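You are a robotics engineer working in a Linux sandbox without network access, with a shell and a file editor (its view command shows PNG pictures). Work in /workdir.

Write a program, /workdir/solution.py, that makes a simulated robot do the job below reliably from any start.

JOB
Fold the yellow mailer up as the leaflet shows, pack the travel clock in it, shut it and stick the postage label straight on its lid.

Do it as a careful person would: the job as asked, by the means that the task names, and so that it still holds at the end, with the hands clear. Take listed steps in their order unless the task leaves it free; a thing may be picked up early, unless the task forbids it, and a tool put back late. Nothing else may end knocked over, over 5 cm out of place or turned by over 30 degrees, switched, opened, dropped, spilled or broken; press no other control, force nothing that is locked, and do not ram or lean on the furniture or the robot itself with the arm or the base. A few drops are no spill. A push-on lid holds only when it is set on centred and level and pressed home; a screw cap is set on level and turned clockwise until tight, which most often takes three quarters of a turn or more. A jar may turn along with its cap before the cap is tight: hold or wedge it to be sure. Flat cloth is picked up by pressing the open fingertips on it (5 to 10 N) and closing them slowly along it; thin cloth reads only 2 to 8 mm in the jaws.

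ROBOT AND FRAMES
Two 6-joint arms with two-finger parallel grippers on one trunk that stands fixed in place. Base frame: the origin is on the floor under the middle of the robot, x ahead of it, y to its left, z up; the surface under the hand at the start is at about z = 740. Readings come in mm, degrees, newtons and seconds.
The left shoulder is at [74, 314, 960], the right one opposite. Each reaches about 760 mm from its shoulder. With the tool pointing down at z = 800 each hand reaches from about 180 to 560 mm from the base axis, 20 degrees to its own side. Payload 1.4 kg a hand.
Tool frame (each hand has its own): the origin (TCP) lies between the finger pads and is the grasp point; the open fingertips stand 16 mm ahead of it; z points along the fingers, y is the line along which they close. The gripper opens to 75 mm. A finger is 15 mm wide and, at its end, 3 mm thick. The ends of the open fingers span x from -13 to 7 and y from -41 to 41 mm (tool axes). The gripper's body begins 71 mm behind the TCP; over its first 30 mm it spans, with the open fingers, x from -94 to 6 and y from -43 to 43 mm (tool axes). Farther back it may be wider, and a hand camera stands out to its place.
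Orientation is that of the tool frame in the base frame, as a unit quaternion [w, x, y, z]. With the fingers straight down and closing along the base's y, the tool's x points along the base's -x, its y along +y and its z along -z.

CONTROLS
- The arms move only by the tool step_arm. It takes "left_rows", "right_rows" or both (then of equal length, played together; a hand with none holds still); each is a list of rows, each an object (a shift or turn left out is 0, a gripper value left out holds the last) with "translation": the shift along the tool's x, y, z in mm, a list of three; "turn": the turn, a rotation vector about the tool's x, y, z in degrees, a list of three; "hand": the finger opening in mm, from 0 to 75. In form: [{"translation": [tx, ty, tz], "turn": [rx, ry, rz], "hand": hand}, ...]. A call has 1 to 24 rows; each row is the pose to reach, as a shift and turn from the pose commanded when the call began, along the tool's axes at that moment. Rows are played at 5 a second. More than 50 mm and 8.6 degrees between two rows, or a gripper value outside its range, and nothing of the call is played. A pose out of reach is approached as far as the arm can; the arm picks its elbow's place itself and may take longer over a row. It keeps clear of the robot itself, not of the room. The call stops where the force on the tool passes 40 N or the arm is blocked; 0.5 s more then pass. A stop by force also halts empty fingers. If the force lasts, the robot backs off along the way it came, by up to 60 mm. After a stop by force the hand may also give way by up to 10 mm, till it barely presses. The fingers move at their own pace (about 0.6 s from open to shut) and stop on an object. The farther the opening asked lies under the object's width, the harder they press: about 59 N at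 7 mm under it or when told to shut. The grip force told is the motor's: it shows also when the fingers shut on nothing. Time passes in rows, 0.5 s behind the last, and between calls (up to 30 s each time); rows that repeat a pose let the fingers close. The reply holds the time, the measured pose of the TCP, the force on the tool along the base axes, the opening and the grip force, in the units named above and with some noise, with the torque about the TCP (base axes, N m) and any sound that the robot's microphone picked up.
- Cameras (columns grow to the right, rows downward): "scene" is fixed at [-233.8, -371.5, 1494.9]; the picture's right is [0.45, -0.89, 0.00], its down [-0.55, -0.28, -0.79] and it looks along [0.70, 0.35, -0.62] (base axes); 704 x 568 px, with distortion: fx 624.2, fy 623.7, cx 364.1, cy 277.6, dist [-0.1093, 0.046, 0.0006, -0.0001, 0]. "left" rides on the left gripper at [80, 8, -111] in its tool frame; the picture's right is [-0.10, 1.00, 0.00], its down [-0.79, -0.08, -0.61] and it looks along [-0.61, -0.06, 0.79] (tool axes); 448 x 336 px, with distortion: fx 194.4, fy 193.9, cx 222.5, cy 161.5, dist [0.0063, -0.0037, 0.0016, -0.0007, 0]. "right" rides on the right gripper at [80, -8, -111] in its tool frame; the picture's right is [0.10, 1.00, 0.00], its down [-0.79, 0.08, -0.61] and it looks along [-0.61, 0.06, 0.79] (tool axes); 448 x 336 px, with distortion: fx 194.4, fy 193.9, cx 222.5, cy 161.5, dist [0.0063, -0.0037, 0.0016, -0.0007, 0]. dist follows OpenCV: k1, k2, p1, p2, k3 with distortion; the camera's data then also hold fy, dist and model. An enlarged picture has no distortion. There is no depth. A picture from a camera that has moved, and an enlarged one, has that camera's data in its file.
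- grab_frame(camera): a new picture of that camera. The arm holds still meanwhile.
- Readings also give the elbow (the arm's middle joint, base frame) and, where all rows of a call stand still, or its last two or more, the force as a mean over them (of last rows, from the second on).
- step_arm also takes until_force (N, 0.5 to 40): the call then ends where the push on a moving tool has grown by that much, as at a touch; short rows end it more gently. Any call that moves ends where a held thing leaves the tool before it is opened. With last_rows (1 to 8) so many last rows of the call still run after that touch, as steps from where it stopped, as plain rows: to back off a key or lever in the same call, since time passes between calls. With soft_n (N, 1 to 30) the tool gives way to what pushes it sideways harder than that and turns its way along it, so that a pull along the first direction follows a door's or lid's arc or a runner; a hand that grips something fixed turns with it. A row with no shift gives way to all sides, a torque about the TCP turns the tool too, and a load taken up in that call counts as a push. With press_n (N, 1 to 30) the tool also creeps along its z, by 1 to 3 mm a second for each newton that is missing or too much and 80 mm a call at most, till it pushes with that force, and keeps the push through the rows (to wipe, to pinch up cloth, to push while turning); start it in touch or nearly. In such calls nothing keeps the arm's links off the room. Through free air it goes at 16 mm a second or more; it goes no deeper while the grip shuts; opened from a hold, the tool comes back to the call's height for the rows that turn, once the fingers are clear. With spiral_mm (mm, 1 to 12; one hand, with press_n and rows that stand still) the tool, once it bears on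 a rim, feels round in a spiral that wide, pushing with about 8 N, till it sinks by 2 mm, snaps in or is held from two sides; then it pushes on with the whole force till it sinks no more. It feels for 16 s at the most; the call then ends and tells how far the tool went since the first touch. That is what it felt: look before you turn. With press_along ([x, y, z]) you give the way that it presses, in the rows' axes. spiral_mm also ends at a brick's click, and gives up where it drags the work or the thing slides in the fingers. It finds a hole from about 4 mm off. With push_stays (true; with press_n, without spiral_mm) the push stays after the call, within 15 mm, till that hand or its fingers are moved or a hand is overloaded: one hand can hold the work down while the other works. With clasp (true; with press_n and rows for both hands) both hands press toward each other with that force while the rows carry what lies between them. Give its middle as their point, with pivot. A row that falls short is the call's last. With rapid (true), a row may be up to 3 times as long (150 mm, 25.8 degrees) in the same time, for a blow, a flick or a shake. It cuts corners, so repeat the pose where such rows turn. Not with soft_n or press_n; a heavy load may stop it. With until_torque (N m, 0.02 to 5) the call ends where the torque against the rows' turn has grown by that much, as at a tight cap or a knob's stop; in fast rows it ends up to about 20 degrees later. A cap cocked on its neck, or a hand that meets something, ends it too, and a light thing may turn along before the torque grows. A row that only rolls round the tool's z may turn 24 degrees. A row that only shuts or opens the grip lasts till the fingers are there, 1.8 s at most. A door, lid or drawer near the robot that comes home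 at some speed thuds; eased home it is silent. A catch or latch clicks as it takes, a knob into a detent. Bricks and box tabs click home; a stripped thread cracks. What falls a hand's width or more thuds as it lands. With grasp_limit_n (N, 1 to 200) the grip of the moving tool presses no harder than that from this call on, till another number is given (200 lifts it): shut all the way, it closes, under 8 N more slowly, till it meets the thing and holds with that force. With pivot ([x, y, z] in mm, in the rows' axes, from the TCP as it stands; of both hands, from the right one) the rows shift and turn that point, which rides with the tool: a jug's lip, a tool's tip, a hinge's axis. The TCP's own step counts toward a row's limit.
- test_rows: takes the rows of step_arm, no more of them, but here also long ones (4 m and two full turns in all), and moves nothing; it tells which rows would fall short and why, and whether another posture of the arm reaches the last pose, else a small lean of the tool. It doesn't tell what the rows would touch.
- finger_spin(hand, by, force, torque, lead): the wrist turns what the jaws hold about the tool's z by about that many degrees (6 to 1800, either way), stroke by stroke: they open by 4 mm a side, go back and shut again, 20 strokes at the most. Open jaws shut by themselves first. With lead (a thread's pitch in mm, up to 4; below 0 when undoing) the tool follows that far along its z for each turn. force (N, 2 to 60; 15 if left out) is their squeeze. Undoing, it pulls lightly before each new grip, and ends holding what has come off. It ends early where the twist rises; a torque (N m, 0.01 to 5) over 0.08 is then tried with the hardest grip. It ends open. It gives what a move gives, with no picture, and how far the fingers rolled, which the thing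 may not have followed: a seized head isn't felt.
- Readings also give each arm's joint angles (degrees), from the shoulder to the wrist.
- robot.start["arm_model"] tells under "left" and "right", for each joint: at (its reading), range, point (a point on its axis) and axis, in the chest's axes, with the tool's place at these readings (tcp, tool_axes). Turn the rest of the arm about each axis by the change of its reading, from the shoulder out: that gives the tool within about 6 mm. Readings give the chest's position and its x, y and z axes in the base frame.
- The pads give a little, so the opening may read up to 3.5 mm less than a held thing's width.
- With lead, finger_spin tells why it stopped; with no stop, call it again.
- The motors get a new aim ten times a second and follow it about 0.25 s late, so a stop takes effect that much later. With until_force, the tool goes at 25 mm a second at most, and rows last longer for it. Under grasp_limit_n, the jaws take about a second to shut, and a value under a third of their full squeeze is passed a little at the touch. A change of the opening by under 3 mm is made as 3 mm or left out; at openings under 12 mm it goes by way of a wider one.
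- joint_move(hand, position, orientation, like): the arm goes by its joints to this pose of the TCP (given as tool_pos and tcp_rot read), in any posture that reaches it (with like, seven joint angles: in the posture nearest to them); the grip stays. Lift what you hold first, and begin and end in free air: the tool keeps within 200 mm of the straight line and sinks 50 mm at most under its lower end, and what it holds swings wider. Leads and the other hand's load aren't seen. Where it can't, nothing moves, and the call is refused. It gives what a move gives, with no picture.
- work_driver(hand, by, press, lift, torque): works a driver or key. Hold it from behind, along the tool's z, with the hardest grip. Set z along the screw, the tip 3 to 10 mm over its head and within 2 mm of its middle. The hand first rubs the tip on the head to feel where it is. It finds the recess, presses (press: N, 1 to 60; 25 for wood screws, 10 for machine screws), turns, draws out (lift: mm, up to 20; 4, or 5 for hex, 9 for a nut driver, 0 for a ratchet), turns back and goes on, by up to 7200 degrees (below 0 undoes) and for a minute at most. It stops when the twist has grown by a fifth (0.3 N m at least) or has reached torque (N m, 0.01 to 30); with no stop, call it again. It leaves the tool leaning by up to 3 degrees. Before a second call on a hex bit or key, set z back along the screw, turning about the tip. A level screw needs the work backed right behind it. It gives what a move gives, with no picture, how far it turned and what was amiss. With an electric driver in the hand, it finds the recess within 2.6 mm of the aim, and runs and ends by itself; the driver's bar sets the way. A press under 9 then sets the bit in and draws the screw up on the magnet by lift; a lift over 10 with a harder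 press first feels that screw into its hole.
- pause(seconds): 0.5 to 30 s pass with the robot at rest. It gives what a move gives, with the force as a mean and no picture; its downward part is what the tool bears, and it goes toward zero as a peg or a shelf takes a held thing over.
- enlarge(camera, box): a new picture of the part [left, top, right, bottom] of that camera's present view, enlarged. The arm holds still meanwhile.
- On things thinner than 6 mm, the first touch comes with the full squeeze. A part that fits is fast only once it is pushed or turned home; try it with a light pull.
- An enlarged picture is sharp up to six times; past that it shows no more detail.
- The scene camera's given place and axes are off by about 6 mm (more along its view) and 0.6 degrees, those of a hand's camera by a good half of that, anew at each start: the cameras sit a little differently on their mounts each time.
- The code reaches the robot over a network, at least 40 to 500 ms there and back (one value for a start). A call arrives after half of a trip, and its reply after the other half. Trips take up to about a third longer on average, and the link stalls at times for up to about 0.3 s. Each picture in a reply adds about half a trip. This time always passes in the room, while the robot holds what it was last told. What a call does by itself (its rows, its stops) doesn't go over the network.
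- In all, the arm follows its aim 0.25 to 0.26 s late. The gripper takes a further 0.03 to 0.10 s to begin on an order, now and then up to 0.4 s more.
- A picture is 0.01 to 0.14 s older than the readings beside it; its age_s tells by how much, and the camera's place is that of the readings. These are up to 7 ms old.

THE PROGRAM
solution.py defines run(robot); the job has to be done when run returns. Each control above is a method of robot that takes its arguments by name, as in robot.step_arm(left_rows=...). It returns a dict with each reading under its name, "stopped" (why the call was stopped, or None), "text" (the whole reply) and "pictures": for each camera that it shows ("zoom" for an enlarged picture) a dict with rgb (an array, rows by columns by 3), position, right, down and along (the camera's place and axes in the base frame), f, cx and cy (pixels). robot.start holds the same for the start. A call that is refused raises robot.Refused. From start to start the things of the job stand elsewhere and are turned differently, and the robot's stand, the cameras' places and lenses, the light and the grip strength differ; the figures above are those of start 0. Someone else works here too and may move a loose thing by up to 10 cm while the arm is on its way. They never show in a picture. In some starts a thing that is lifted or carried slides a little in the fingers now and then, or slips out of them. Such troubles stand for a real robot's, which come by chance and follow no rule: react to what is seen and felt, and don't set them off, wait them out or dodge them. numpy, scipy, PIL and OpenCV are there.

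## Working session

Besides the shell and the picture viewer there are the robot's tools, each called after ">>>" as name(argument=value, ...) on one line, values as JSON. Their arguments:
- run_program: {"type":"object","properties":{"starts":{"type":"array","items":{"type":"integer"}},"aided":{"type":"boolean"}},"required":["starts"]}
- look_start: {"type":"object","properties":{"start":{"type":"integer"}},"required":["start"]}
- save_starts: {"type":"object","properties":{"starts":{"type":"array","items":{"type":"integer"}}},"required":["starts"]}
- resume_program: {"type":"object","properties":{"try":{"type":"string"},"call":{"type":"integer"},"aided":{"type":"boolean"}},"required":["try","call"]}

Start 0 reads:
time: 0.0
left_tool_pos: [217.4, 502.9, 954.3]
left_tcp_rot: [-0.002, -0.002, 1.0, 0.003]
left_force: [0.4, 1.2, 0.3]
left_wrist_torque: [-0.02, -0.01, -0.01]
left_opening: 75.0
left_gripper_force: 0.0
left_joint angles: [-44.9, 3.2, 0.0, 107.2, 69.4, 90.5, -44.8]
left_elbow: [85.0, 325.1, 1223.9]
right_tool_pos: [294.1, -413.7, 976.6]
right_tcp_rot: [0.002, 0.002, 1.0, -0.007]
right_force: [-0.1, 0.3, 0.1]
right_wrist_torque: [0.04, 0.01, 0.0]
right_opening: 75.0
right_gripper_force: 0.1
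right_joint angles: [-21.9, 5.8, 0.0, 99.3, 74.5, 90.6, -21.7]
right_elbow: [103.0, -317.2, 1223.0]
chest position: [-0.1, 0.0, 960.1]
chest axes: [[1.0, 0.0, 0.0], [0.0, 1.0, 0.0], [0.0, 0.0, 1.0]]
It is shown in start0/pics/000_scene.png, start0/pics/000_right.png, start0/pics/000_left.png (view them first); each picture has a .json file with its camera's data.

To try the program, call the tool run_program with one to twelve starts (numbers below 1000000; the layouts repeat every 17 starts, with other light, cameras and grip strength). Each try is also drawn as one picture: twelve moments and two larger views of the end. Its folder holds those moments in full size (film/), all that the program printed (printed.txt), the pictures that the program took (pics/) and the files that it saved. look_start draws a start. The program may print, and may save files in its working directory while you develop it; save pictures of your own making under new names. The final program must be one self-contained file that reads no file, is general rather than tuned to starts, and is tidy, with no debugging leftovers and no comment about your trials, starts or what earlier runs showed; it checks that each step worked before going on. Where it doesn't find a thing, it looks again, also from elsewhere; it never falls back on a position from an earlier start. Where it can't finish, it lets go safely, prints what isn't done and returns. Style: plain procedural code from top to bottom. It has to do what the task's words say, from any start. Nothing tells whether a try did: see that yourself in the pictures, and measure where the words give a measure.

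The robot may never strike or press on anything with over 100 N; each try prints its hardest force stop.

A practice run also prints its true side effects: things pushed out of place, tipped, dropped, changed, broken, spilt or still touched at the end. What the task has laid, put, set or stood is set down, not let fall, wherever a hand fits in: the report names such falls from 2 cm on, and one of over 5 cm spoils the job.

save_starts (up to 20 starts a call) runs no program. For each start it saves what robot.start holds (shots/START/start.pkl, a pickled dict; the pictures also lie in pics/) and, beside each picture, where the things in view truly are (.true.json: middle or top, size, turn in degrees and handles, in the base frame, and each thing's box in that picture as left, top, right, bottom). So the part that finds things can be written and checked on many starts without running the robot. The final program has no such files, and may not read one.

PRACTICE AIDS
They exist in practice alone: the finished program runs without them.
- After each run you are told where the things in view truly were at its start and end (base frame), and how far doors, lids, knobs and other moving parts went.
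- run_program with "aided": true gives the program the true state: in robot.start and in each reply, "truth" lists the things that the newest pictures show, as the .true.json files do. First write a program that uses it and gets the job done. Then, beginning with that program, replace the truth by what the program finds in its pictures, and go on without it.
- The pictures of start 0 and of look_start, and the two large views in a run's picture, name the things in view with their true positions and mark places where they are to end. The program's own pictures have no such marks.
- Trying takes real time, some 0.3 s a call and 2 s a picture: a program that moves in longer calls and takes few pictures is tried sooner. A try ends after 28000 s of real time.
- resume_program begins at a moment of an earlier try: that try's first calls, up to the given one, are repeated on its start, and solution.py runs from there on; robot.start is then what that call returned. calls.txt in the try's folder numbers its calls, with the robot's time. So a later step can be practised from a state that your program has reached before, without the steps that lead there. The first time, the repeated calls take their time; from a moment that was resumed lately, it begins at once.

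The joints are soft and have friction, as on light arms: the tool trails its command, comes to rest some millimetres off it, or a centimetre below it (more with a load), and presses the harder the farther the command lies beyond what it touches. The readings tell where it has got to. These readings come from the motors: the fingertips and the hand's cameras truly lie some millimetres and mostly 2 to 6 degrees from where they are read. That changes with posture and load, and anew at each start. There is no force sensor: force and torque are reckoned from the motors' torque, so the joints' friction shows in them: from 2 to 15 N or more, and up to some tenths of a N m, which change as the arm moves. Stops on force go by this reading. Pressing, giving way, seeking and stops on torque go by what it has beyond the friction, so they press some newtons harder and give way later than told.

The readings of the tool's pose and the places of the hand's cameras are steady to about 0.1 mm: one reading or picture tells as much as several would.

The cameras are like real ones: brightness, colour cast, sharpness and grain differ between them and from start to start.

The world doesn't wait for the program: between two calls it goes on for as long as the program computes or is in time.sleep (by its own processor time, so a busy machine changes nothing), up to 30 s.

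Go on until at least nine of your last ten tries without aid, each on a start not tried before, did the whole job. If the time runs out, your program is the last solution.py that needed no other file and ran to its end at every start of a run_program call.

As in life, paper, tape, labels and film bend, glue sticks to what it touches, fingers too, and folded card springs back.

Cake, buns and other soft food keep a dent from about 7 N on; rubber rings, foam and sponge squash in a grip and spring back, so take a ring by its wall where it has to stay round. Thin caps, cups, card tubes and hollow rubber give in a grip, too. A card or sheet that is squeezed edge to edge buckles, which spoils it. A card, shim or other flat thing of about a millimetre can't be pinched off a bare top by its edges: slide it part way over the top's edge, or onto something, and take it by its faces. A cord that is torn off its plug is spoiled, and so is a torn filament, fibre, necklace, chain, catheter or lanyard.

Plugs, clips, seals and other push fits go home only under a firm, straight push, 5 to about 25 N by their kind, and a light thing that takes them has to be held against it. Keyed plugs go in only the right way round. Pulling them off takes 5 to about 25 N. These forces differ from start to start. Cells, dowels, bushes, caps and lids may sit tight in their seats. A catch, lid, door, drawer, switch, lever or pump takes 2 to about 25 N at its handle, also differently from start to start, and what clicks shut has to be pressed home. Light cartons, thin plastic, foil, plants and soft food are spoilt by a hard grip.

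```bash
cd /workdir; ls -laR . | head -50; cat start0/pics/*.json; nproc; free -g
```

```text
.:
total 16
drwxr-xr-x  4 agent agent 4096 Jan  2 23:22 .
drwxr-xr-x 22 root  root  4096 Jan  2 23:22 ..
drwxr-xr-x  2 agent agent 4096 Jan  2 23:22 pics
drwxr-xr-x  3 agent agent 4096 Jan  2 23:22 start0

./pics:
total 8
drwxr-xr-x 2 agent agent 4096 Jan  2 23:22 .
drwxr-xr-x 4 agent agent 4096 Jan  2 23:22 ..

./start0:
total 12
drwxr-xr-x 3 agent agent 4096 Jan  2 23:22 .
drwxr-xr-x 4 agent agent 4096 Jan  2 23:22 ..
drwxr-xr-x 2 agent agent 4096 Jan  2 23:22 pics

./start0/pics:
total 904
drwxr-xr-x 2 agent agent   4096 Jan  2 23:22 .
drwxr-xr-x 3 agent agent   4096 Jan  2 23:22 ..
-rw-r--r-- 1 agent agent    276 Jan  1  1970 000_left.json
-rw-r--r-- 1 agent agent 205588 Jan  1  1970 000_left.png
-rw-r--r-- 1 agent agent    274 Jan  1  1970 000_right.json
-rw-r--r-- 1 agent agent 217532 Jan  1  1970 000_right.png
-rw-r--r-- 1 agent agent    275 Jan  1  1970 000_scene.json
-rw-r--r-- 1 agent agent 474530 Jan  1  1970 000_scene.png
{"position": [137.4, 509.5, 1067.2], "right": [0.0938, 0.9955, 0.0066], "down": [0.7906, -0.0785, 0.6073], "along": [0.6051, -0.0518, -0.7945], "f": 194.4, "cx": 222.5, "cy": 161.5, "fy": 193.9, "dist": [0.0063, -0.0037, 0.0016, -0.0007, 0], "model": "radial", "age_s": 0.036}{"position": [213.1, -419.8, 1086.6], "right": [-0.0938, 0.9955, -0.0146], "down": [0.7857, 0.0831, 0.6129], "along": [0.6114, 0.046, -0.79], "f": 194.4, "cx": 222.5, "cy": 161.5, "fy": 193.9, "dist": [0.0063, -0.0037, 0.0016, -0.0007, 0], "model": "radial", "age_s": 0.021}{"position": [-233.8, -371.5, 1494.9], "right": [0.4475, -0.8943, 0.0], "down": [-0.5527, -0.2766, -0.7861], "along": [0.703, 0.3518, -0.6181], "f": 624.2, "cx": 364.1, "cy": 277.6, "fy": 623.7, "dist": [-0.1093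, 0.046, 0.0006, -0.0001, 0], "model": "radial", "age_s": 0.073}2
               total        used        free      shared  buff/cache   available
Mem:               3           0           3           0           0           3
Swap:              0           0           0
```

View /workdir/start0/pics/000_scene.png

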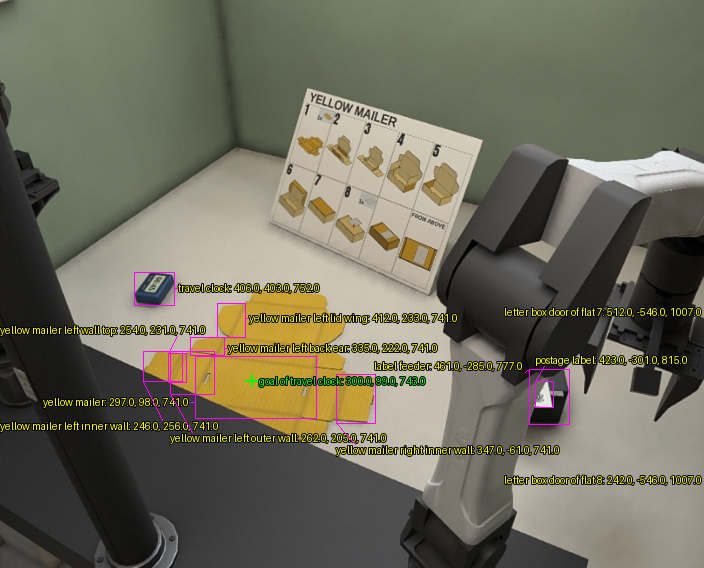

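View /workdir/start0/pics/000_right.png

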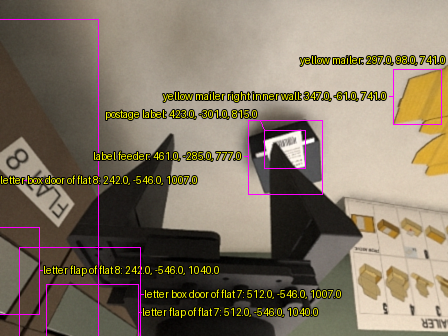

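View /workdir/start0/pics/000_left.png

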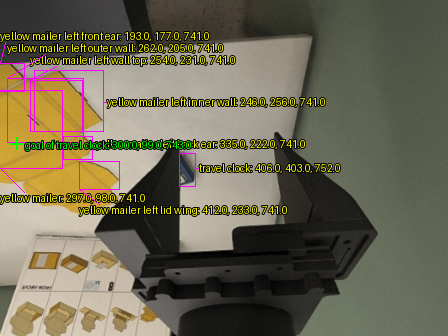

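>>> save_starts(starts=[0,1,2,3,4,5,6,7,8,9,10,11,12,13,14,15,16])

```text
shots/0: start.pkl, pics/000_scene.true.json, pics/000_right.true.json, pics/000_left.true.json
shots/1: start.pkl, pics/000_scene.true.json, pics/000_right.true.json, pics/000_left.true.json
shots/2: start.pkl, pics/000_scene.true.json, pics/000_right.true.json, pics/000_left.true.json
shots/3: start.pkl, pics/000_scene.true.json, pics/000_right.true.json, pics/000_left.true.json
shots/4: start.pkl, pics/000_scene.true.json, pics/000_right.true.json, pics/000_left.true.json
shots/5: start.pkl, pics/000_scene.true.json, pics/000_right.true.json, pics/000_left.true.json
shots/6: start.pkl, pics/000_scene.true.json, pics/000_right.true.json, pics/000_left.true.json
shots/7: start.pkl, pics/000_scene.true.json, pics/000_right.true.json, pics/000_left.true.json
shots/8: start.pkl, pics/000_scene.true.json, pics/000_right.true.json, pics/000_left.true.json
shots/9: start.pkl, pics/000_scene.true.json, pics/000_right.true.json, pics/000_left.true.json
shots/10: start.pkl, pics/000_scene.true.json, pics/000_right.true.json, pics/000_left.true.json
shots/11: start.pkl, pics/000_scene.true.json, pics/000_right.true.json, pics/000_left.true.json
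shots/12: start.pkl, pics/000_scene.true.json, pics/000_right.true.json, pics/000_left.true.json
shots/13: start.pkl, pics/000_scene.true.json, pics/000_right.true.json, pics/000_left.true.json
shots/14: start.pkl, pics/000_scene.true.json, pics/000_right.true.json, pics/000_left.true.json
shots/15: start.pkl, pics/000_scene.true.json, pics/000_right.true.json, pics/000_left.true.json
shots/16: start.pkl, pics/000_scene.true.json, pics/000_right.true.json, pics/000_left.true.json
```

```bash
cd /workdir; cat > solution.py <<'EOF'
import numpy as np, json
from PIL import Image
def run(robot):
    s=robot.start
    print(s.keys())
    print(s['text'])
    print(s.get('arm_model'))
    print(json.dumps(s.get('truth'),indent=0,default=str))
    for i,box in enumerate([[265,80,490,300],[290,95,380,175],[350,110,470,215],[270,160,370,250],[330,185,450,290],[130,280,390,440],[120,260,190,320],[510,360,590,435]]):
        r=robot.enlarge(camera='scene',box=box)
        p=r['pictures']['zoom']
        print({k:v for k,v in p.items() if k!='rgb'},p['rgb'].shape)
    print(r['text'])
EOF
```

```text
(no output)
```

>>> run_program(starts=[0], aided=true)

```text
start 0: the program ran to its end; ended at 1 s after 8 calls; force stops 0; side effects: none; picture: runs/002_start0/film.png
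truly, at the start (base frame, mm): yellow mailer middle [297.0, 98.0, 741.0], turned -72.0 degrees; travel clock middle [406.0, 403.0, 752.0], turned -163.0 degrees; yellow mailer inside top [300.0, 99.0, 743.0], turned -72.0 degrees; postage label middle [423.0, -301.0, 815.0], turned -68.0 degrees; letter box door of flat 8 middle [242.0, -546.0, 1007.0], turned to 0.0 degrees (shut 0.0, open 88.0); letter flap of flat 8 middle [242.0, -546.0, 1040.0], turned to -0.0 degrees (shut 0.0, open 80.0); letter box door of flat 7 middle [512.0, -546.0, 1007.0], turned to 0.0 degrees (shut 0.0, open 88.0); letter flap of flat 7 middle [512.0, -546.0, 1040.0], turned to -0.0 degrees (shut 0.0, open 80.0); label feeder middle [461.0, -285.0, 777.0], turned -68.0 degrees; yellow mailer left inner wall middle [246.0, 256.0, 741.0], turned to 0.0 degrees (shut 90.0, open 0.0); yellow mailer left wall top middle [254.0, 231.0, 741.0], turned to -0.0 degrees (shut 90.0, open 0.0); yellow mailer left outer wall middle [262.0, 205.0, 741.0], turned to -0.0 degrees (shut 90.0, open 0.0); yellow mailer left back ear middle [335.0, 222.0, 741.0], turned to 0.0 degrees (shut 90.0, open 0.0); yellow mailer left front ear middle [193.0, 177.0, 741.0], turned to -0.0 degrees (shut 90.0, open 0.0); yellow mailer left lid wing middle [412.0, 233.0, 741.0], turned to 0.0 degrees (shut 90.0, open 0.0); yellow mailer right inner wall middle [347.0, -61.0, 741.0], turned to 0.0 degrees (shut 90.0, open 0.0)
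truly, at the end (base frame, mm): yellow mailer middle [297.0, 98.0, 741.0], turned -72.0 degrees; travel clock middle [406.0, 403.0, 752.0], turned -163.0 degrees; yellow mailer inside top [300.0, 99.0, 743.0], turned -72.0 degrees; postage label middle [423.0, -301.0, 815.0], turned -68.0 degrees; letter box door of flat 8 middle [242.0, -546.0, 1007.0], turned to 0.0 degrees (shut 0.0, open 88.0); letter flap of flat 8 middle [242.0, -546.0, 1040.0], turned to -0.0 degrees (shut 0.0, open 80.0); letter box door of flat 7 middle [512.0, -546.0, 1007.0], turned to 0.0 degrees (shut 0.0, open 88.0); letter flap of flat 7 middle [512.0, -546.0, 1040.0], turned to -0.0 degrees (shut 0.0, open 80.0); label feeder middle [461.0, -285.0, 777.0], turned -68.0 degrees; yellow mailer left inner wall middle [246.0, 256.0, 741.0], turned to 0.0 degrees (shut 90.0, open 0.0); yellow mailer left wall top middle [254.0, 231.0, 741.0], turned to -0.0 degrees (shut 90.0, open 0.0); yellow mailer left outer wall middle [262.0, 205.0, 741.0], turned to -0.0 degrees (shut 90.0, open 0.0); yellow mailer left back ear middle [335.0, 222.0, 741.0], turned to 0.0 degrees (shut 90.0, open 0.0); yellow mailer left front ear middle [193.0, 177.0, 741.0], turned to -0.0 degrees (shut 90.0, open 0.0); yellow mailer left lid wing middle [412.0, 233.0, 741.0], turned to 0.0 degrees (shut 90.0, open 0.0); yellow mailer right inner wall middle [347.0, -61.0, 741.0], turned to 0.0 degrees (shut 90.0, open 0.0)
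truly, parts that move: letter box door of flat 8 turns from 0 (shut) to 88 (open) degrees: 0 at the start, 0 to 0 on the way, 0 at the end; letter flap of flat 8 turns from 0 (shut) to 80 (open) degrees: -0 at the start, -0 to -0 on the way, -0 at the end; letter box door of flat 7 turns from 0 (shut) to 88 (open) degrees: 0 at the start, 0 to 0 on the way, 0 at the end; letter flap of flat 7 turns from 0 (shut) to 80 (open) degrees: -0 at the start, -0 to -0 on the way, -0 at the end; yellow mailer left inner wall turns from 90 (shut) to 0 (open) degrees: 0 at the start, 0 to 0 on the way, 0 at the end; yellow mailer left wall top turns from 90 (shut) to 0 (open) degrees: -0 at the start, -0 to -0 on the way, -0 at the end; yellow mailer left outer wall turns from 90 (shut) to 0 (open) degrees: -0 at the start, -0 to -0 on the way, -0 at the end; yellow mailer left back ear turns from 90 (shut) to 0 (open) degrees: 0 at the start, 0 to 0 on the way, 0 at the end
er left lid wing",
"centre": [
412.0,
233.0,
741.0
],
"handles": [
[
418.0,
250.0,
741.0
]
],
"moves": "turns",
"axis": [
0.95,
0.3,
0.0
],
"pivot": [
414.0,
216.0,
741.0
],
"now": 0.0,
"shut_open": [
90.0,
0.0
]
},
{
"name": "yellow mailer right inner wall",
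"centre": [
347.0,
-61.0,
741.0
],
"handles": [
[
352.0,
-76.0,
741.0
]
],
"moves": "turns",
"axis": [
-0.95,
-0.3,
0.0
],
"pivot": [
340.0,
-39.0,
741.0
],
"now": 0.0,
"shut_open": [
90.0,
0.0
]
}
]
{'position': array([-233.8, -371.5, 1494.9]), 'right': array([ 0.4475, -0.8943,  0.    ]), 'down': array([-0.5527, -0.2766, -0.7861]), 'along': array([ 0.703 ,  0.3518, -0.6181]), 'f': 1591.1, 'cx': 316.9, 'cy': 512.1, 'age_s': 0.067} (570, 704, 3)
{'position': array([-233.8, -371.5, 1494.9]), 'right': array([ 0.4475, -0.8943,  0.    ]), 'down': array([-0.5527, -0.2766, -0.7861]), 'along': array([ 0.703 ,  0.3518, -0.6181]), 'f': 4348.6, 'cx': 557.0, 'cy': 1287.4, 'age_s': 0.09} (570, 704, 3)
{'position': array([-233.8, -371.5, 1494.9]), 'right': array([ 0.4475, -0.8943,  0.    ]), 'down': array([-0.5527, -0.2766, -0.7861]), 'along': array([ 0.703 ,  0.3518, -0.6181]), 'f': 3325.6, 'cx': 104.5, 'cy': 903.8, 'age_s': 0.056} (570, 704, 3)
{'position': array([-233.8, -371.5, 1494.9]), 'right': array([ 0.4475, -0.8943,  0.    ]), 'down': array([-0.5527, -0.2766, -0.7861]), 'along': array([ 0.703 ,  0.3518, -0.6181]), 'f': 3912.5, 'cx': 630.1, 'cy': 742.5, 'age_s': 0.08} (570, 704, 3)
{'position': array([-233.8, -371.5, 1494.9]), 'right': array([ 0.4475, -0.8943,  0.    ]), 'down': array([-0.5527, -0.2766, -0.7861]), 'along': array([ 0.703 ,  0.3518, -0.6181]), 'f': 3367.0, 'cx': 211.3, 'cy': 502.4, 'age_s': 0.083} (570, 704, 3)
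{'position': array([-233.8, -371.5, 1494.9]), 'right': array([ 0.4475, -0.8943,  0.    ]), 'down': array([-0.5527, -0.2766, -0.7861]), 'along': array([ 0.703 ,  0.3518, -0.6181]), 'f': 1656.6, 'cx': 634.6, 'cy': 61.3, 'age_s': 0.096} (570, 704, 3)
{'position': array([-233.8, -371.5, 1494.9]), 'right': array([ 0.4475, -0.8943,  0.    ]), 'down': array([-0.5527, -0.2766, -0.7861]), 'along': array([ 0.703 ,  0.3518, -0.6181]), 'f': 5821.0, 'cx': 2327.5, 'cy': 167.4, 'age_s': 0.053} (570, 704, 3)
{'position': array([-233.8, -371.5, 1494.9]), 'right': array([ 0.4475, -0.8943,  0.    ]), 'down': array([-0.5527, -0.2766, -0.7861]), 'along': array([ 0.703 ,  0.3518, -0.6181]), 'f': 4584.5, 'cx': -1034.7, 'cy': -610.3, 'age_s': 0.076} (570, 704, 3)
7.34 times; it has an f, cx and cy of its own
```

```bash
cd /workdir; ls -R runs/002_start0; head -c 5000 runs/002_start0/printed.txt; python3 -c "
import json
for f in ['scene','left','right']:
  d=json.load(open('shots/0/pics/000_%s.true.json'%f))
  print(f,type(d))
  for t in (d if isinstance(d,list) else d.items()): print(t)
"; pip list 2>/dev/null
```

```text
runs/002_start0:
calls.txt
film
film.png
pics
printed.txt
solution.py

runs/002_start0/film:
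00_0s.png
01_0s.png
02_0s.png
03_0s.png
04_0s.png
05_0s.png
06_1s.png
07_1s.png
08_1s.png
09_1s.png
10_1s.png
11_1s.png

runs/002_start0/pics:
000_left.json
000_left.png
000_right.json
000_right.png
000_scene.json
000_scene.png
001_zoom.json
001_zoom.png
002_zoom.json
002_zoom.png
003_zoom.json
003_zoom.png
004_zoom.json
004_zoom.png
005_zoom.json
005_zoom.png
006_zoom.json
006_zoom.png
007_zoom.json
007_zoom.png
008_zoom.json
008_zoom.png
dict_keys(['stopped', 'text', 'time', 'left_tool_pos', 'left_tcp_rot', 'left_force', 'left_wrist_torque', 'left_opening', 'left_gripper_force', 'left_joint angles', 'left_elbow', 'right_tool_pos', 'right_tcp_rot', 'right_force', 'right_wrist_torque', 'right_opening', 'right_gripper_force', 'right_joint angles', 'right_elbow', 'chest position', 'chest axes', 'truth', 'pictures', 'arm_model'])
time: 0.0
left_tool_pos: [217.4, 502.9, 954.3]
left_tcp_rot: [-0.002, -0.002, 1.0, 0.003]
left_force: [0.4, 1.2, 0.3]
left_wrist_torque: [-0.02, -0.01, -0.01]
left_opening: 75.0
left_gripper_force: 0.0
left_joint angles: [-44.9, 3.2, 0.0, 107.2, 69.4, 90.5, -44.8]
left_elbow: [85.0, 325.1, 1223.9]
right_tool_pos: [294.1, -413.7, 976.6]
right_tcp_rot: [0.002, 0.002, 1.0, -0.007]
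right_force: [-0.1, 0.3, 0.1]
right_wrist_torque: [0.04, 0.01, 0.0]
right_opening: 75.0
right_gripper_force: 0.1
right_joint angles: [-21.9, 5.8, 0.0, 99.3, 74.5, 90.6, -21.7]
right_elbow: [103.0, -317.2, 1223.0]
chest position: [-0.1, 0.0, 960.1]
chest axes: [[1.0, 0.0, 0.0], [0.0, 1.0, 0.0], [0.0, 0.0, 1.0]]
{'left': {'at': [-44.94, 3.22, 0.0, 107.2, 69.43, 90.49, -44.76], 'range': [[-148.0, 173.0], [-88.0, 118.0], [0.0, 0.0], [2.0, 175.0], [-88.0, 88.0], [2.0, 178.0], [-118.0, 118.0]], 'point': [[60.0, 300.0, -40.9], [74.2, 314.1, 0.0], [74.2, 314.1, 0.0], [84.7, 324.6, 263.6], [262.0, 501.6, 234.3], [290.1, 529.6, 160.4], [262.0, 502.0, 125.0]], 'axis': [[0.0, 0.0, -1.0], [-0.7064, 0.7078, 0.0], [0.0, 0.0, 0.0], [-0.7064, 0.7078, 0.0], [-0.7064, 0.7078, 0.0], [0.7078, 0.7064, 0.0025], [0.0042, -0.0078, 1.0]], 'slides': [False, False, False, False, False, False, False], 'tcp': [217.4, 502.9, -5.8], 'tool_axes': [[-1.0, -0.0033, 0.0042], [-0.0033, 1.0, 0.0078], [-0.0042, 0.0078, -1.0]]}, 'right': {'at': [-21.92, 5.76, 0.0, 99.26, 74.49, 90.62, -21.69], 'range': [[-148.0, 173.0], [-88.0, 118.0], [0.0, 0.0], [2.0, 175.0], [-88.0, 88.0], [2.0, 178.0], [-118.0, 118.0]], 'point': [[60.0, -300.0, -40.9], [78.6, -307.4, 0.0], [78.6, -307.4, 0.0], [103.2, -317.3, 262.7], [337.1, -411.5, 257.1], [374.3, -426.5, 183.4], [337.8, -412.2, 147.8]], 'axis': [[0.0, 0.0, 1.0], [0.3733, 0.9277, 0.0], [0.0, 0.0, 0.0], [0.3733, 0.9277, 0.0], [0.3733, 0.9277, 0.0], [-0.9277, 0.3733, -0.0084], [0.0037, -0.0132, -0.9999]], 'slides': [False, False, False, False, False, False, False], 'tcp': [294.3, -413.8, 16.6], 'tool_axes': [[-1.0, 0.004, -0.0038], [0.004, 0.9999, -0.0132], [0.0037, -0.0132, -0.9999]]}}
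[
{
"name": "yellow mailer",
"centre": [
297.0,
98.0,
741.0
],
"size": [
176.0,
103.0,
3.0
],
"yaw": -72.0,
"tilt": 0,
"foot_top_z": [
740.0,
743.0
]
},
{
"name": "travel clock",
"centre": [
406.0,
403.0,
752.0
],
"size": [
72.0,
50.0,
24.0
],
"yaw": -163.0,
"tilt": 0,
"foot_top_z": [
740.0,
764.0
]
},
{
"name": "yellow mailer inside",
"top": [
300.0,
99.0,
743.0
],
"size": [
132.0,
76.0
],
"yaw": -72.0
},
{
"name": "postage label",
"centre": [
423.0,
-301.0,
815.0
],
"size": [
60.0,
84.0,
0.0
],
"yaw": -68.0,
"tilt": 0,
"foot_top_z": [
814.0,
816.0
]
},
{
"name": "letter box door of flat 8",
"centre": [
242.0,
-546.0,
1007.0
],
"handles": [
[
219.0,
-527.0,
990.0
]
],
"moves": "turns",
"axis": [
0.0,
0.0,
-1.0
],
"pivot": [
375.0,
-545.0,
954.0
],
"now": 0.0,
"shut_open": [
0.0,
88.0
]
},
{
"name": "letter flap of flat 8",
"centre": [
242.0,
-546.0,
1040.0
],
"handles": [
[
242.0,
-545.0,
1034.0
]
],
"moves": "turns",
"axis": [
-1.0,
0.0,
0.0
],
"pivot": [
375.0,
-546.0,
1054.0
],
"now": -0.0,
"shut_open": [
0.0,
80.0
]
},
{
"name": "letter box door of flat 7",
"centre": [
512.0,
-546.0,
1007.0
],
"handles": [
[
489.0,
-527.0,
990.0
]
],
"moves": "turns",
"axis": [
0.0,
0.0,
-1.0
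],
"pivot": [
645.0,
-545.0,
954.0
],
"now": 0.0,
"shut_open": [
0.0,
88.0
]
},
{
"name": "letter flap of flat 7",
"centre": [
512.0,
-546.0,
1040.0
],
"handles": [
[
512.0,
-545.0,
1034.0
]
],
"moves": "turns",
"axis": [
-1.0,
0.0,
0.0
],
"pivot": [
645.0,
-546.0,
1054.0
],
"now": -0.0,
"shut_open": [
0.0,
80.0
]
},
{
"name": "label feeder",
"centre": [
461.0,
-285.0,
777.0
],
"size": [
120.0,
118.0,
75.0
],
"yaw": -68.0,
"tilt": 0,
"foot_top_z": [
740.0,
815.0
]
},
{
"name": "yellow mailer left inner wall",
"centre": [
246.0,
256.0,
741.0
],
"handles": [
[
241.0,
271.0,
741.0
]
],
"moves": "turns",
"axis": [
0.95,
0.3,
0.0
],
"pivot": [
253.0,
234.0,
741.0
],
"now": 0.0,
"shut_open": [
90.0,
0.0
]
},
{
"name": "yellow mailer left wall top",
"centre": [
254.0,
231.0,
741.0
],
"moves": "turns",
"axis": [
0.95,
0.3,
0.0
],
"pivot": [
255.0,
227.0,
741.0
],
"now": -0.0,
"shut_open": [
90.0,
0.0
]
},
{
"name": "yellow mailer left outer wall",
"centre": [
262.0,
205.0,
741.0
],
"moves": "turns",
"axis": [
0.95,
0.3,
0.0
],
"pivot": [
270.0,
182.0,
741.0
],
"now": -0.0,
"shut_open": [
90.0,
0.0
]
},
{
"name": "yellow mailer left back ear",
"centre": [
335.0,
222.0,
741.0
],
"handles": [
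[
326.0,
237.0,
741.0
]
],
"moves": "turns",
"axis": [
0.95,
0.3,
0.0
],
"pivot": [
343.0,
202.0,
741.0
],
"noscene <class 'dict'>
('time_s', 0.0)
('things', [{'name': 'yellow mailer', 'centre': [297.0, 98.0, 741.0], 'size': [176.0, 103.0, 3.0], 'yaw': -72.0, 'tilt': 0, 'foot_top_z': [740.0, 743.0], 'box': [195, 356, 316, 418]}, {'name': 'travel clock', 'centre': [406.0, 403.0, 752.0], 'size': [72.0, 50.0, 24.0], 'yaw': -163.0, 'tilt': 0, 'foot_top_z': [740.0, 764.0], 'box': [134, 272, 174, 305]}, {'name': 'yellow mailer inside', 'top': [300.0, 99.0, 743.0], 'size': [132.0, 76.0], 'yaw': -72.0}, {'name': 'postage label', 'centre': [423.0, -301.0, 815.0], 'size': [60.0, 84.0, 0.0], 'yaw': -68.0, 'tilt': 0, 'foot_top_z': [814.0, 816.0], 'box': [535, 381, 553, 407]}, {'name': 'letter box door of flat 8', 'centre': [242.0, -546.0, 1007.0], 'handles': [[219.0, -527.0, 990.0]], 'moves': 'turns', 'axis': [0.0, 0.0, -1.0], 'pivot': [375.0, -545.0, 954.0], 'now': 0.0, 'shut_open': [0.0, 88.0], 'box': [723, 465, 734, 491]}, {'name': 'letter flap of flat 8', 'centre': [242.0, -546.0, 1040.0], 'handles': [[242.0, -545.0, 1034.0]], 'moves': 'turns', 'axis': [-1.0, 0.0, 0.0], 'pivot': [375.0, -546.0, 1054.0], 'now': -0.0, 'shut_open': [0.0, 80.0]}, {'name': 'letter box door of flat 7', 'centre': [512.0, -546.0, 1007.0], 'handles': [[489.0, -527.0, 990.0]], 'moves': 'turns', 'axis': [0.0, 0.0, -1.0], 'pivot': [645.0, -545.0, 954.0], 'now': 0.0, 'shut_open': [0.0, 88.0], 'box': [731, 303, 736, 320]}, {'name': 'letter flap of flat 7', 'centre': [512.0, -546.0, 1040.0], 'handles': [[512.0, -545.0, 1034.0]], 'moves': 'turns', 'axis': [-1.0, 0.0, 0.0], 'pivot': [645.0, -546.0, 1054.0], 'now': -0.0, 'shut_open': [0.0, 80.0]}, {'name': 'label feeder', 'centre': [461.0, -285.0, 777.0], 'size':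 [120.0, 118.0, 75.0], 'yaw': -68.0, 'tilt': 0, 'foot_top_z': [740.0, 815.0], 'box': [529, 369, 569, 424]}, {'name': 'yellow mailer left inner wall', 'centre': [246.0, 256.0, 741.0], 'handles': [[241.0, 271.0, 741.0]], 'moves': 'turns', 'axis': [0.95, 0.3, 0.0], 'pivot': [253.0, 234.0, 741.0], 'now': 0.0, 'shut_open': [90.0, 0.0], 'box': [143, 351, 182, 381]}, {'name': 'yellow mailer left wall top', 'centre': [254.0, 231.0, 741.0], 'moves': 'turns', 'axis': [0.95, 0.3, 0.0], 'pivot': [255.0, 227.0, 741.0], 'now': -0.0, 'shut_open': [90.0, 0.0], 'box': [168, 353, 186, 382]}, {'name': 'yellow mailer left outer wall', 'centre': [262.0, 205.0, 741.0], 'moves': 'turns', 'axis': [0.95, 0.3, 0.0], 'pivot': [270.0, 182.0, 741.0], 'now': -0.0, 'shut_open': [90.0, 0.0], 'box': [170, 351, 214, 394]}, {'name': 'yellow mailer left back ear', 'centre': [335.0, 222.0, 741.0], 'handles': [[326.0, 237.0, 741.0]], 'moves': 'turns', 'axis': [0.95, 0.3, 0.0], 'pivot': [343.0, 202.0, 741.0], 'now': 0.0, 'shut_open': [90.0, 0.0], 'box': [190, 337, 224, 355]}, {'name': 'yellow mailer left front ear', 'centre': [193.0, 177.0, 741.0], 'handles': [[192.0, 195.0, 741.0]], 'moves': 'turns', 'axis': [0.95, 0.3, 0.0], 'pivot': [198.0, 155.0, 741.0], 'now': -0.0, 'shut_open': [90.0, 0.0]}, {'name': 'yellow mailer left lid wing', 'centre': [412.0, 233.0, 741.0], 'handles': [[418.0, 250.0, 741.0]], 'moves': 'turns', 'axis': [0.95, 0.3, 0.0], 'pivot': [414.0, 216.0, 741.0], 'now': 0.0, 'shut_open': [90.0, 0.0], 'box': [217, 303, 245, 337]}, {'name': 'yellow mailer right inner wall', 'centre': [347.0, -61.0, 741.0], 'handles': [[352.0, -76.0, 741.0]], 'moves': 'turns', 'axis': [-0.95, -0.3, 0.0], 'pivot': [340.0, -39.0, 741.0], 'now': 0.0, 'shut_open': [90.0, 0.0], 'box': [336, 374, 375, 423]}])
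left <class 'dict'>
('time_s', 0.0)
('things', [{'name': 'yellow mailer', 'centre': [297.0, 98.0, 741.0], 'size': [176.0, 103.0, 3.0], 'yaw': -72.0, 'tilt': 0, 'foot_top_z': [740.0, 743.0], 'box': [-14, 90, 62, 168]}, {'name': 'travel clock', 'centre': [406.0, 403.0, 752.0], 'size': [72.0, 50.0, 24.0], 'yaw': -163.0, 'tilt': 0, 'foot_top_z': [740.0, 764.0], 'box': [179, 153, 195, 186]}, {'name': 'yellow mailer inside', 'top': [300.0, 99.0, 743.0], 'size': [132.0, 76.0], 'yaw': -72.0}, {'name': 'postage label', 'centre': [423.0, -301.0, 815.0], 'size': [60.0, 84.0, 0.0], 'yaw': -68.0, 'tilt': 0, 'foot_top_z': [814.0, 816.0]}, {'name': 'letter box door of flat 8', 'centre': [242.0, -546.0, 1007.0], 'handles': [[219.0, -527.0, 990.0]], 'moves': 'turns', 'axis': [0.0, 0.0, -1.0], 'pivot': [375.0, -545.0, 954.0], 'now': 0.0, 'shut_open': [0.0, 88.0]}, {'name': 'letter flap of flat 8', 'centre': [242.0, -546.0, 1040.0], 'handles': [[242.0, -545.0, 1034.0]], 'moves': 'turns', 'axis': [-1.0, 0.0, 0.0], 'pivot': [375.0, -546.0, 1054.0], 'now': -0.0, 'shut_open': [0.0, 80.0]}, {'name': 'letter box door of flat 7', 'centre': [512.0, -546.0, 1007.0], 'handles': [[489.0, -527.0, 990.0]], 'moves': 'turns', 'axis': [0.0, 0.0, -1.0], 'pivot': [645.0, -545.0, 954.0], 'now': 0.0, 'shut_open': [0.0, 88.0]}, {'name': 'letter flap of flat 7', 'centre': [512.0, -546.0, 1040.0], 'handles': [[512.0, -545.0, 1034.0]], 'moves': 'turns', 'axis': [-1.0, 0.0, 0.0], 'pivot': [645.0, -546.0, 1054.0], 'now': -0.0, 'shut_open': [0.0, 80.0]}, {'name': 'label feeder', 'centre': [461.0, -285.0, 777.0], 'size': [120.0, 118.0, 75.0], 'yaw': -68.0, 'tilt': 0, 'foot_top_z': [740.0, 815.0]}, {'name': 'yellow mailer left inner wall', 'centre': [246.0, 256.0, 741.0], 'handles': [[241.0, 271.0, 741.0]], 'moves': 'turns',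 'axis': [0.95, 0.3, 0.0], 'pivot': [253.0, 234.0, 741.0], 'now': 0.0, 'shut_open': [90.0, 0.0], 'box': [34, 70, 103, 131]}, {'name': 'yellow mailer left wall top', 'centre': [254.0, 231.0, 741.0], 'moves': 'turns', 'axis': [0.95, 0.3, 0.0], 'pivot': [255.0, 227.0, 741.0], 'now': -0.0, 'shut_open': [90.0, 0.0], 'box': [30, 80, 82, 131]}, {'name': 'yellow mailer left outer wall', 'centre': [262.0, 205.0, 741.0], 'moves': 'turns', 'axis': [0.95, 0.3, 0.0], 'pivot': [270.0, 182.0, 741.0], 'now': -0.0, 'shut_open': [90.0, 0.0], 'box': [7, 78, 83, 142]}, {'name': 'yellow mailer left back ear', 'centre': [335.0, 222.0, 741.0], 'handles': [[326.0, 237.0, 741.0]], 'moves': 'turns', 'axis': [0.95, 0.3, 0.0], 'pivot': [343.0, 202.0, 741.0], 'now': 0.0, 'shut_open': [90.0, 0.0], 'box': [63, 136, 92, 159]}, {'name': 'yellow mailer left front ear', 'centre': [193.0, 177.0, 741.0], 'handles': [[192.0, 195.0, 741.0]], 'moves': 'turns', 'axis': [0.95, 0.3, 0.0], 'pivot': [198.0, 155.0, 741.0], 'now': -0.0, 'shut_open': [90.0, 0.0], 'box': [-14, 63, 24, 91]}, {'name': 'yellow mailer left lid wing', 'centre': [412.0, 233.0, 741.0], 'handles': [[418.0, 250.0, 741.0]], 'moves': 'turns', 'axis': [0.95, 0.3, 0.0], 'pivot': [414.0, 216.0, 741.0], 'now': 0.0, 'shut_open': [90.0, 0.0], 'box': [79, 161, 119, 189]}, {'name': 'yellow mailer right inner wall', 'centre': [347.0, -61.0, 741.0], 'handles': [[352.0, -76.0, 741.0]], 'moves': 'turns', 'axis': [-0.95, -0.3, 0.0], 'pivot': [340.0, -39.0, 741.0], 'now': 0.0, 'shut_open': [90.0, 0.0]}])
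right <class 'dict'>
('time_s', 0.0)
('things', [{'name': 'yellow mailer', 'centre': [297.0, 98.0, 741.0], 'size': [176.0, 103.0, 3.0], 'yaw': -72.0, 'tilt': 0, 'foot_top_z': [740.0, 743.0], 'box': [451, 102, 458, 114]}, {'name': 'travel clock', 'centre': [406.0, 403.0, 752.0], 'size': [72.0, 50.0, 24.0], 'yaw': -163.0, 'tilt': 0, 'foot_top_z': [740.0, 764.0]}, {'name': 'yellow mailer inside', 'top': [300.0, 99.0, 743.0], 'size': [132.0, 76.0], 'yaw': -72.0}, {'name': 'postage label', 'centre': [423.0, -301.0, 815.0], 'size': [60.0, 84.0, 0.0], 'yaw': -68.0, 'tilt': 0, 'foot_top_z': [814.0, 816.0], 'box': [264, 130, 305, 168]}, {'name': 'letter box door of flat 8', 'centre': [242.0, -546.0, 1007.0], 'handles': [[219.0, -527.0, 990.0]], 'moves': 'turns', 'axis': [0.0, 0.0, -1.0], 'pivot': [375.0, -545.0, 954.0], 'now': 0.0, 'shut_open': [0.0, 88.0], 'box': [-14, 19, 98, 338]}, {'name': 'letter flap of flat 8', 'centre': [242.0, -546.0, 1040.0], 'handles': [[242.0, -545.0, 1034.0]], 'moves': 'turns', 'axis': [-1.0, 0.0, 0.0], 'pivot': [375.0, -546.0, 1054.0], 'now': -0.0, 'shut_open': [0.0, 80.0], 'box': [-14, 227, 39, 314]}, {'name': 'letter box door of flat 7', 'centre': [512.0, -546.0, 1007.0], 'handles': [[489.0, -527.0, 990.0]], 'moves': 'turns', 'axis': [0.0, 0.0, -1.0], 'pivot': [645.0, -545.0, 954.0], 'now': 0.0, 'shut_open': [0.0, 88.0], 'box': [19, 247, 140, 338]}, {'name': 'letter flap of flat 7', 'centre': [512.0, -546.0, 1040.0], 'handles': [[512.0, -545.0, 1034.0]], 'moves': 'turns', 'axis': [-1.0, 0.0, 0.0], 'pivot': [645.0, -546.0, 1054.0], 'now': -0.0, 'shut_open': [0.0, 80.0], 'box': [46, 284, 138, 338]}, {'name': 'label feeder', 'centre': [461.0, -285.0, 777.0], 'size': [120.0, 118.0, 75.0], 'yaw': -68.0, 'tilt': 0, 'foot_top_z': [740.0, 815.0], 'box': [248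, 120, 322, 194]}, {'name': 'yellow mailer left inner wall', 'centre': [246.0, 256.0, 741.0], 'handles': [[241.0, 271.0, 741.0]], 'moves': 'turns', 'axis': [0.95, 0.3, 0.0], 'pivot': [253.0, 234.0, 741.0], 'now': 0.0, 'shut_open': [90.0, 0.0]}, {'name': 'yellow mailer left wall top', 'centre': [254.0, 231.0, 741.0], 'moves': 'turns', 'axis': [0.95, 0.3, 0.0], 'pivot': [255.0, 227.0, 741.0], 'now': -0.0, 'shut_open': [90.0, 0.0]}, {'name': 'yellow mailer left outer wall', 'centre': [262.0, 205.0, 741.0], 'moves': 'turns', 'axis': [0.95, 0.3, 0.0], 'pivot': [270.0, 182.0, 741.0], 'now': -0.0, 'shut_open': [90.0, 0.0]}, {'name': 'yellow mailer left back ear', 'centre': [335.0, 222.0, 741.0], 'handles': [[326.0, 237.0, 741.0]], 'moves': 'turns', 'axis': [0.95, 0.3, 0.0], 'pivot': [343.0, 202.0, 741.0], 'now': 0.0, 'shut_open': [90.0, 0.0]}, {'name': 'yellow mailer left front ear', 'centre': [193.0, 177.0, 741.0], 'handles': [[192.0, 195.0, 741.0]], 'moves': 'turns', 'axis': [0.95, 0.3, 0.0], 'pivot': [198.0, 155.0, 741.0], 'now': -0.0, 'shut_open': [90.0, 0.0]}, {'name': 'yellow mailer left lid wing', 'centre': [412.0, 233.0, 741.0], 'handles': [[418.0, 250.0, 741.0]], 'moves': 'turns', 'axis': [0.95, 0.3, 0.0], 'pivot': [414.0, 216.0, 741.0], 'now': 0.0, 'shut_open': [90.0, 0.0]}, {'name': 'yellow mailer right inner wall', 'centre': [347.0, -61.0, 741.0], 'handles': [[352.0, -76.0, 741.0]], 'moves': 'turns', 'axis': [-0.95, -0.3, 0.0], 'pivot': [340.0, -39.0, 741.0], 'now': 0.0, 'shut_open': [90.0, 0.0], 'box': [393, 69, 441, 124]}])
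```

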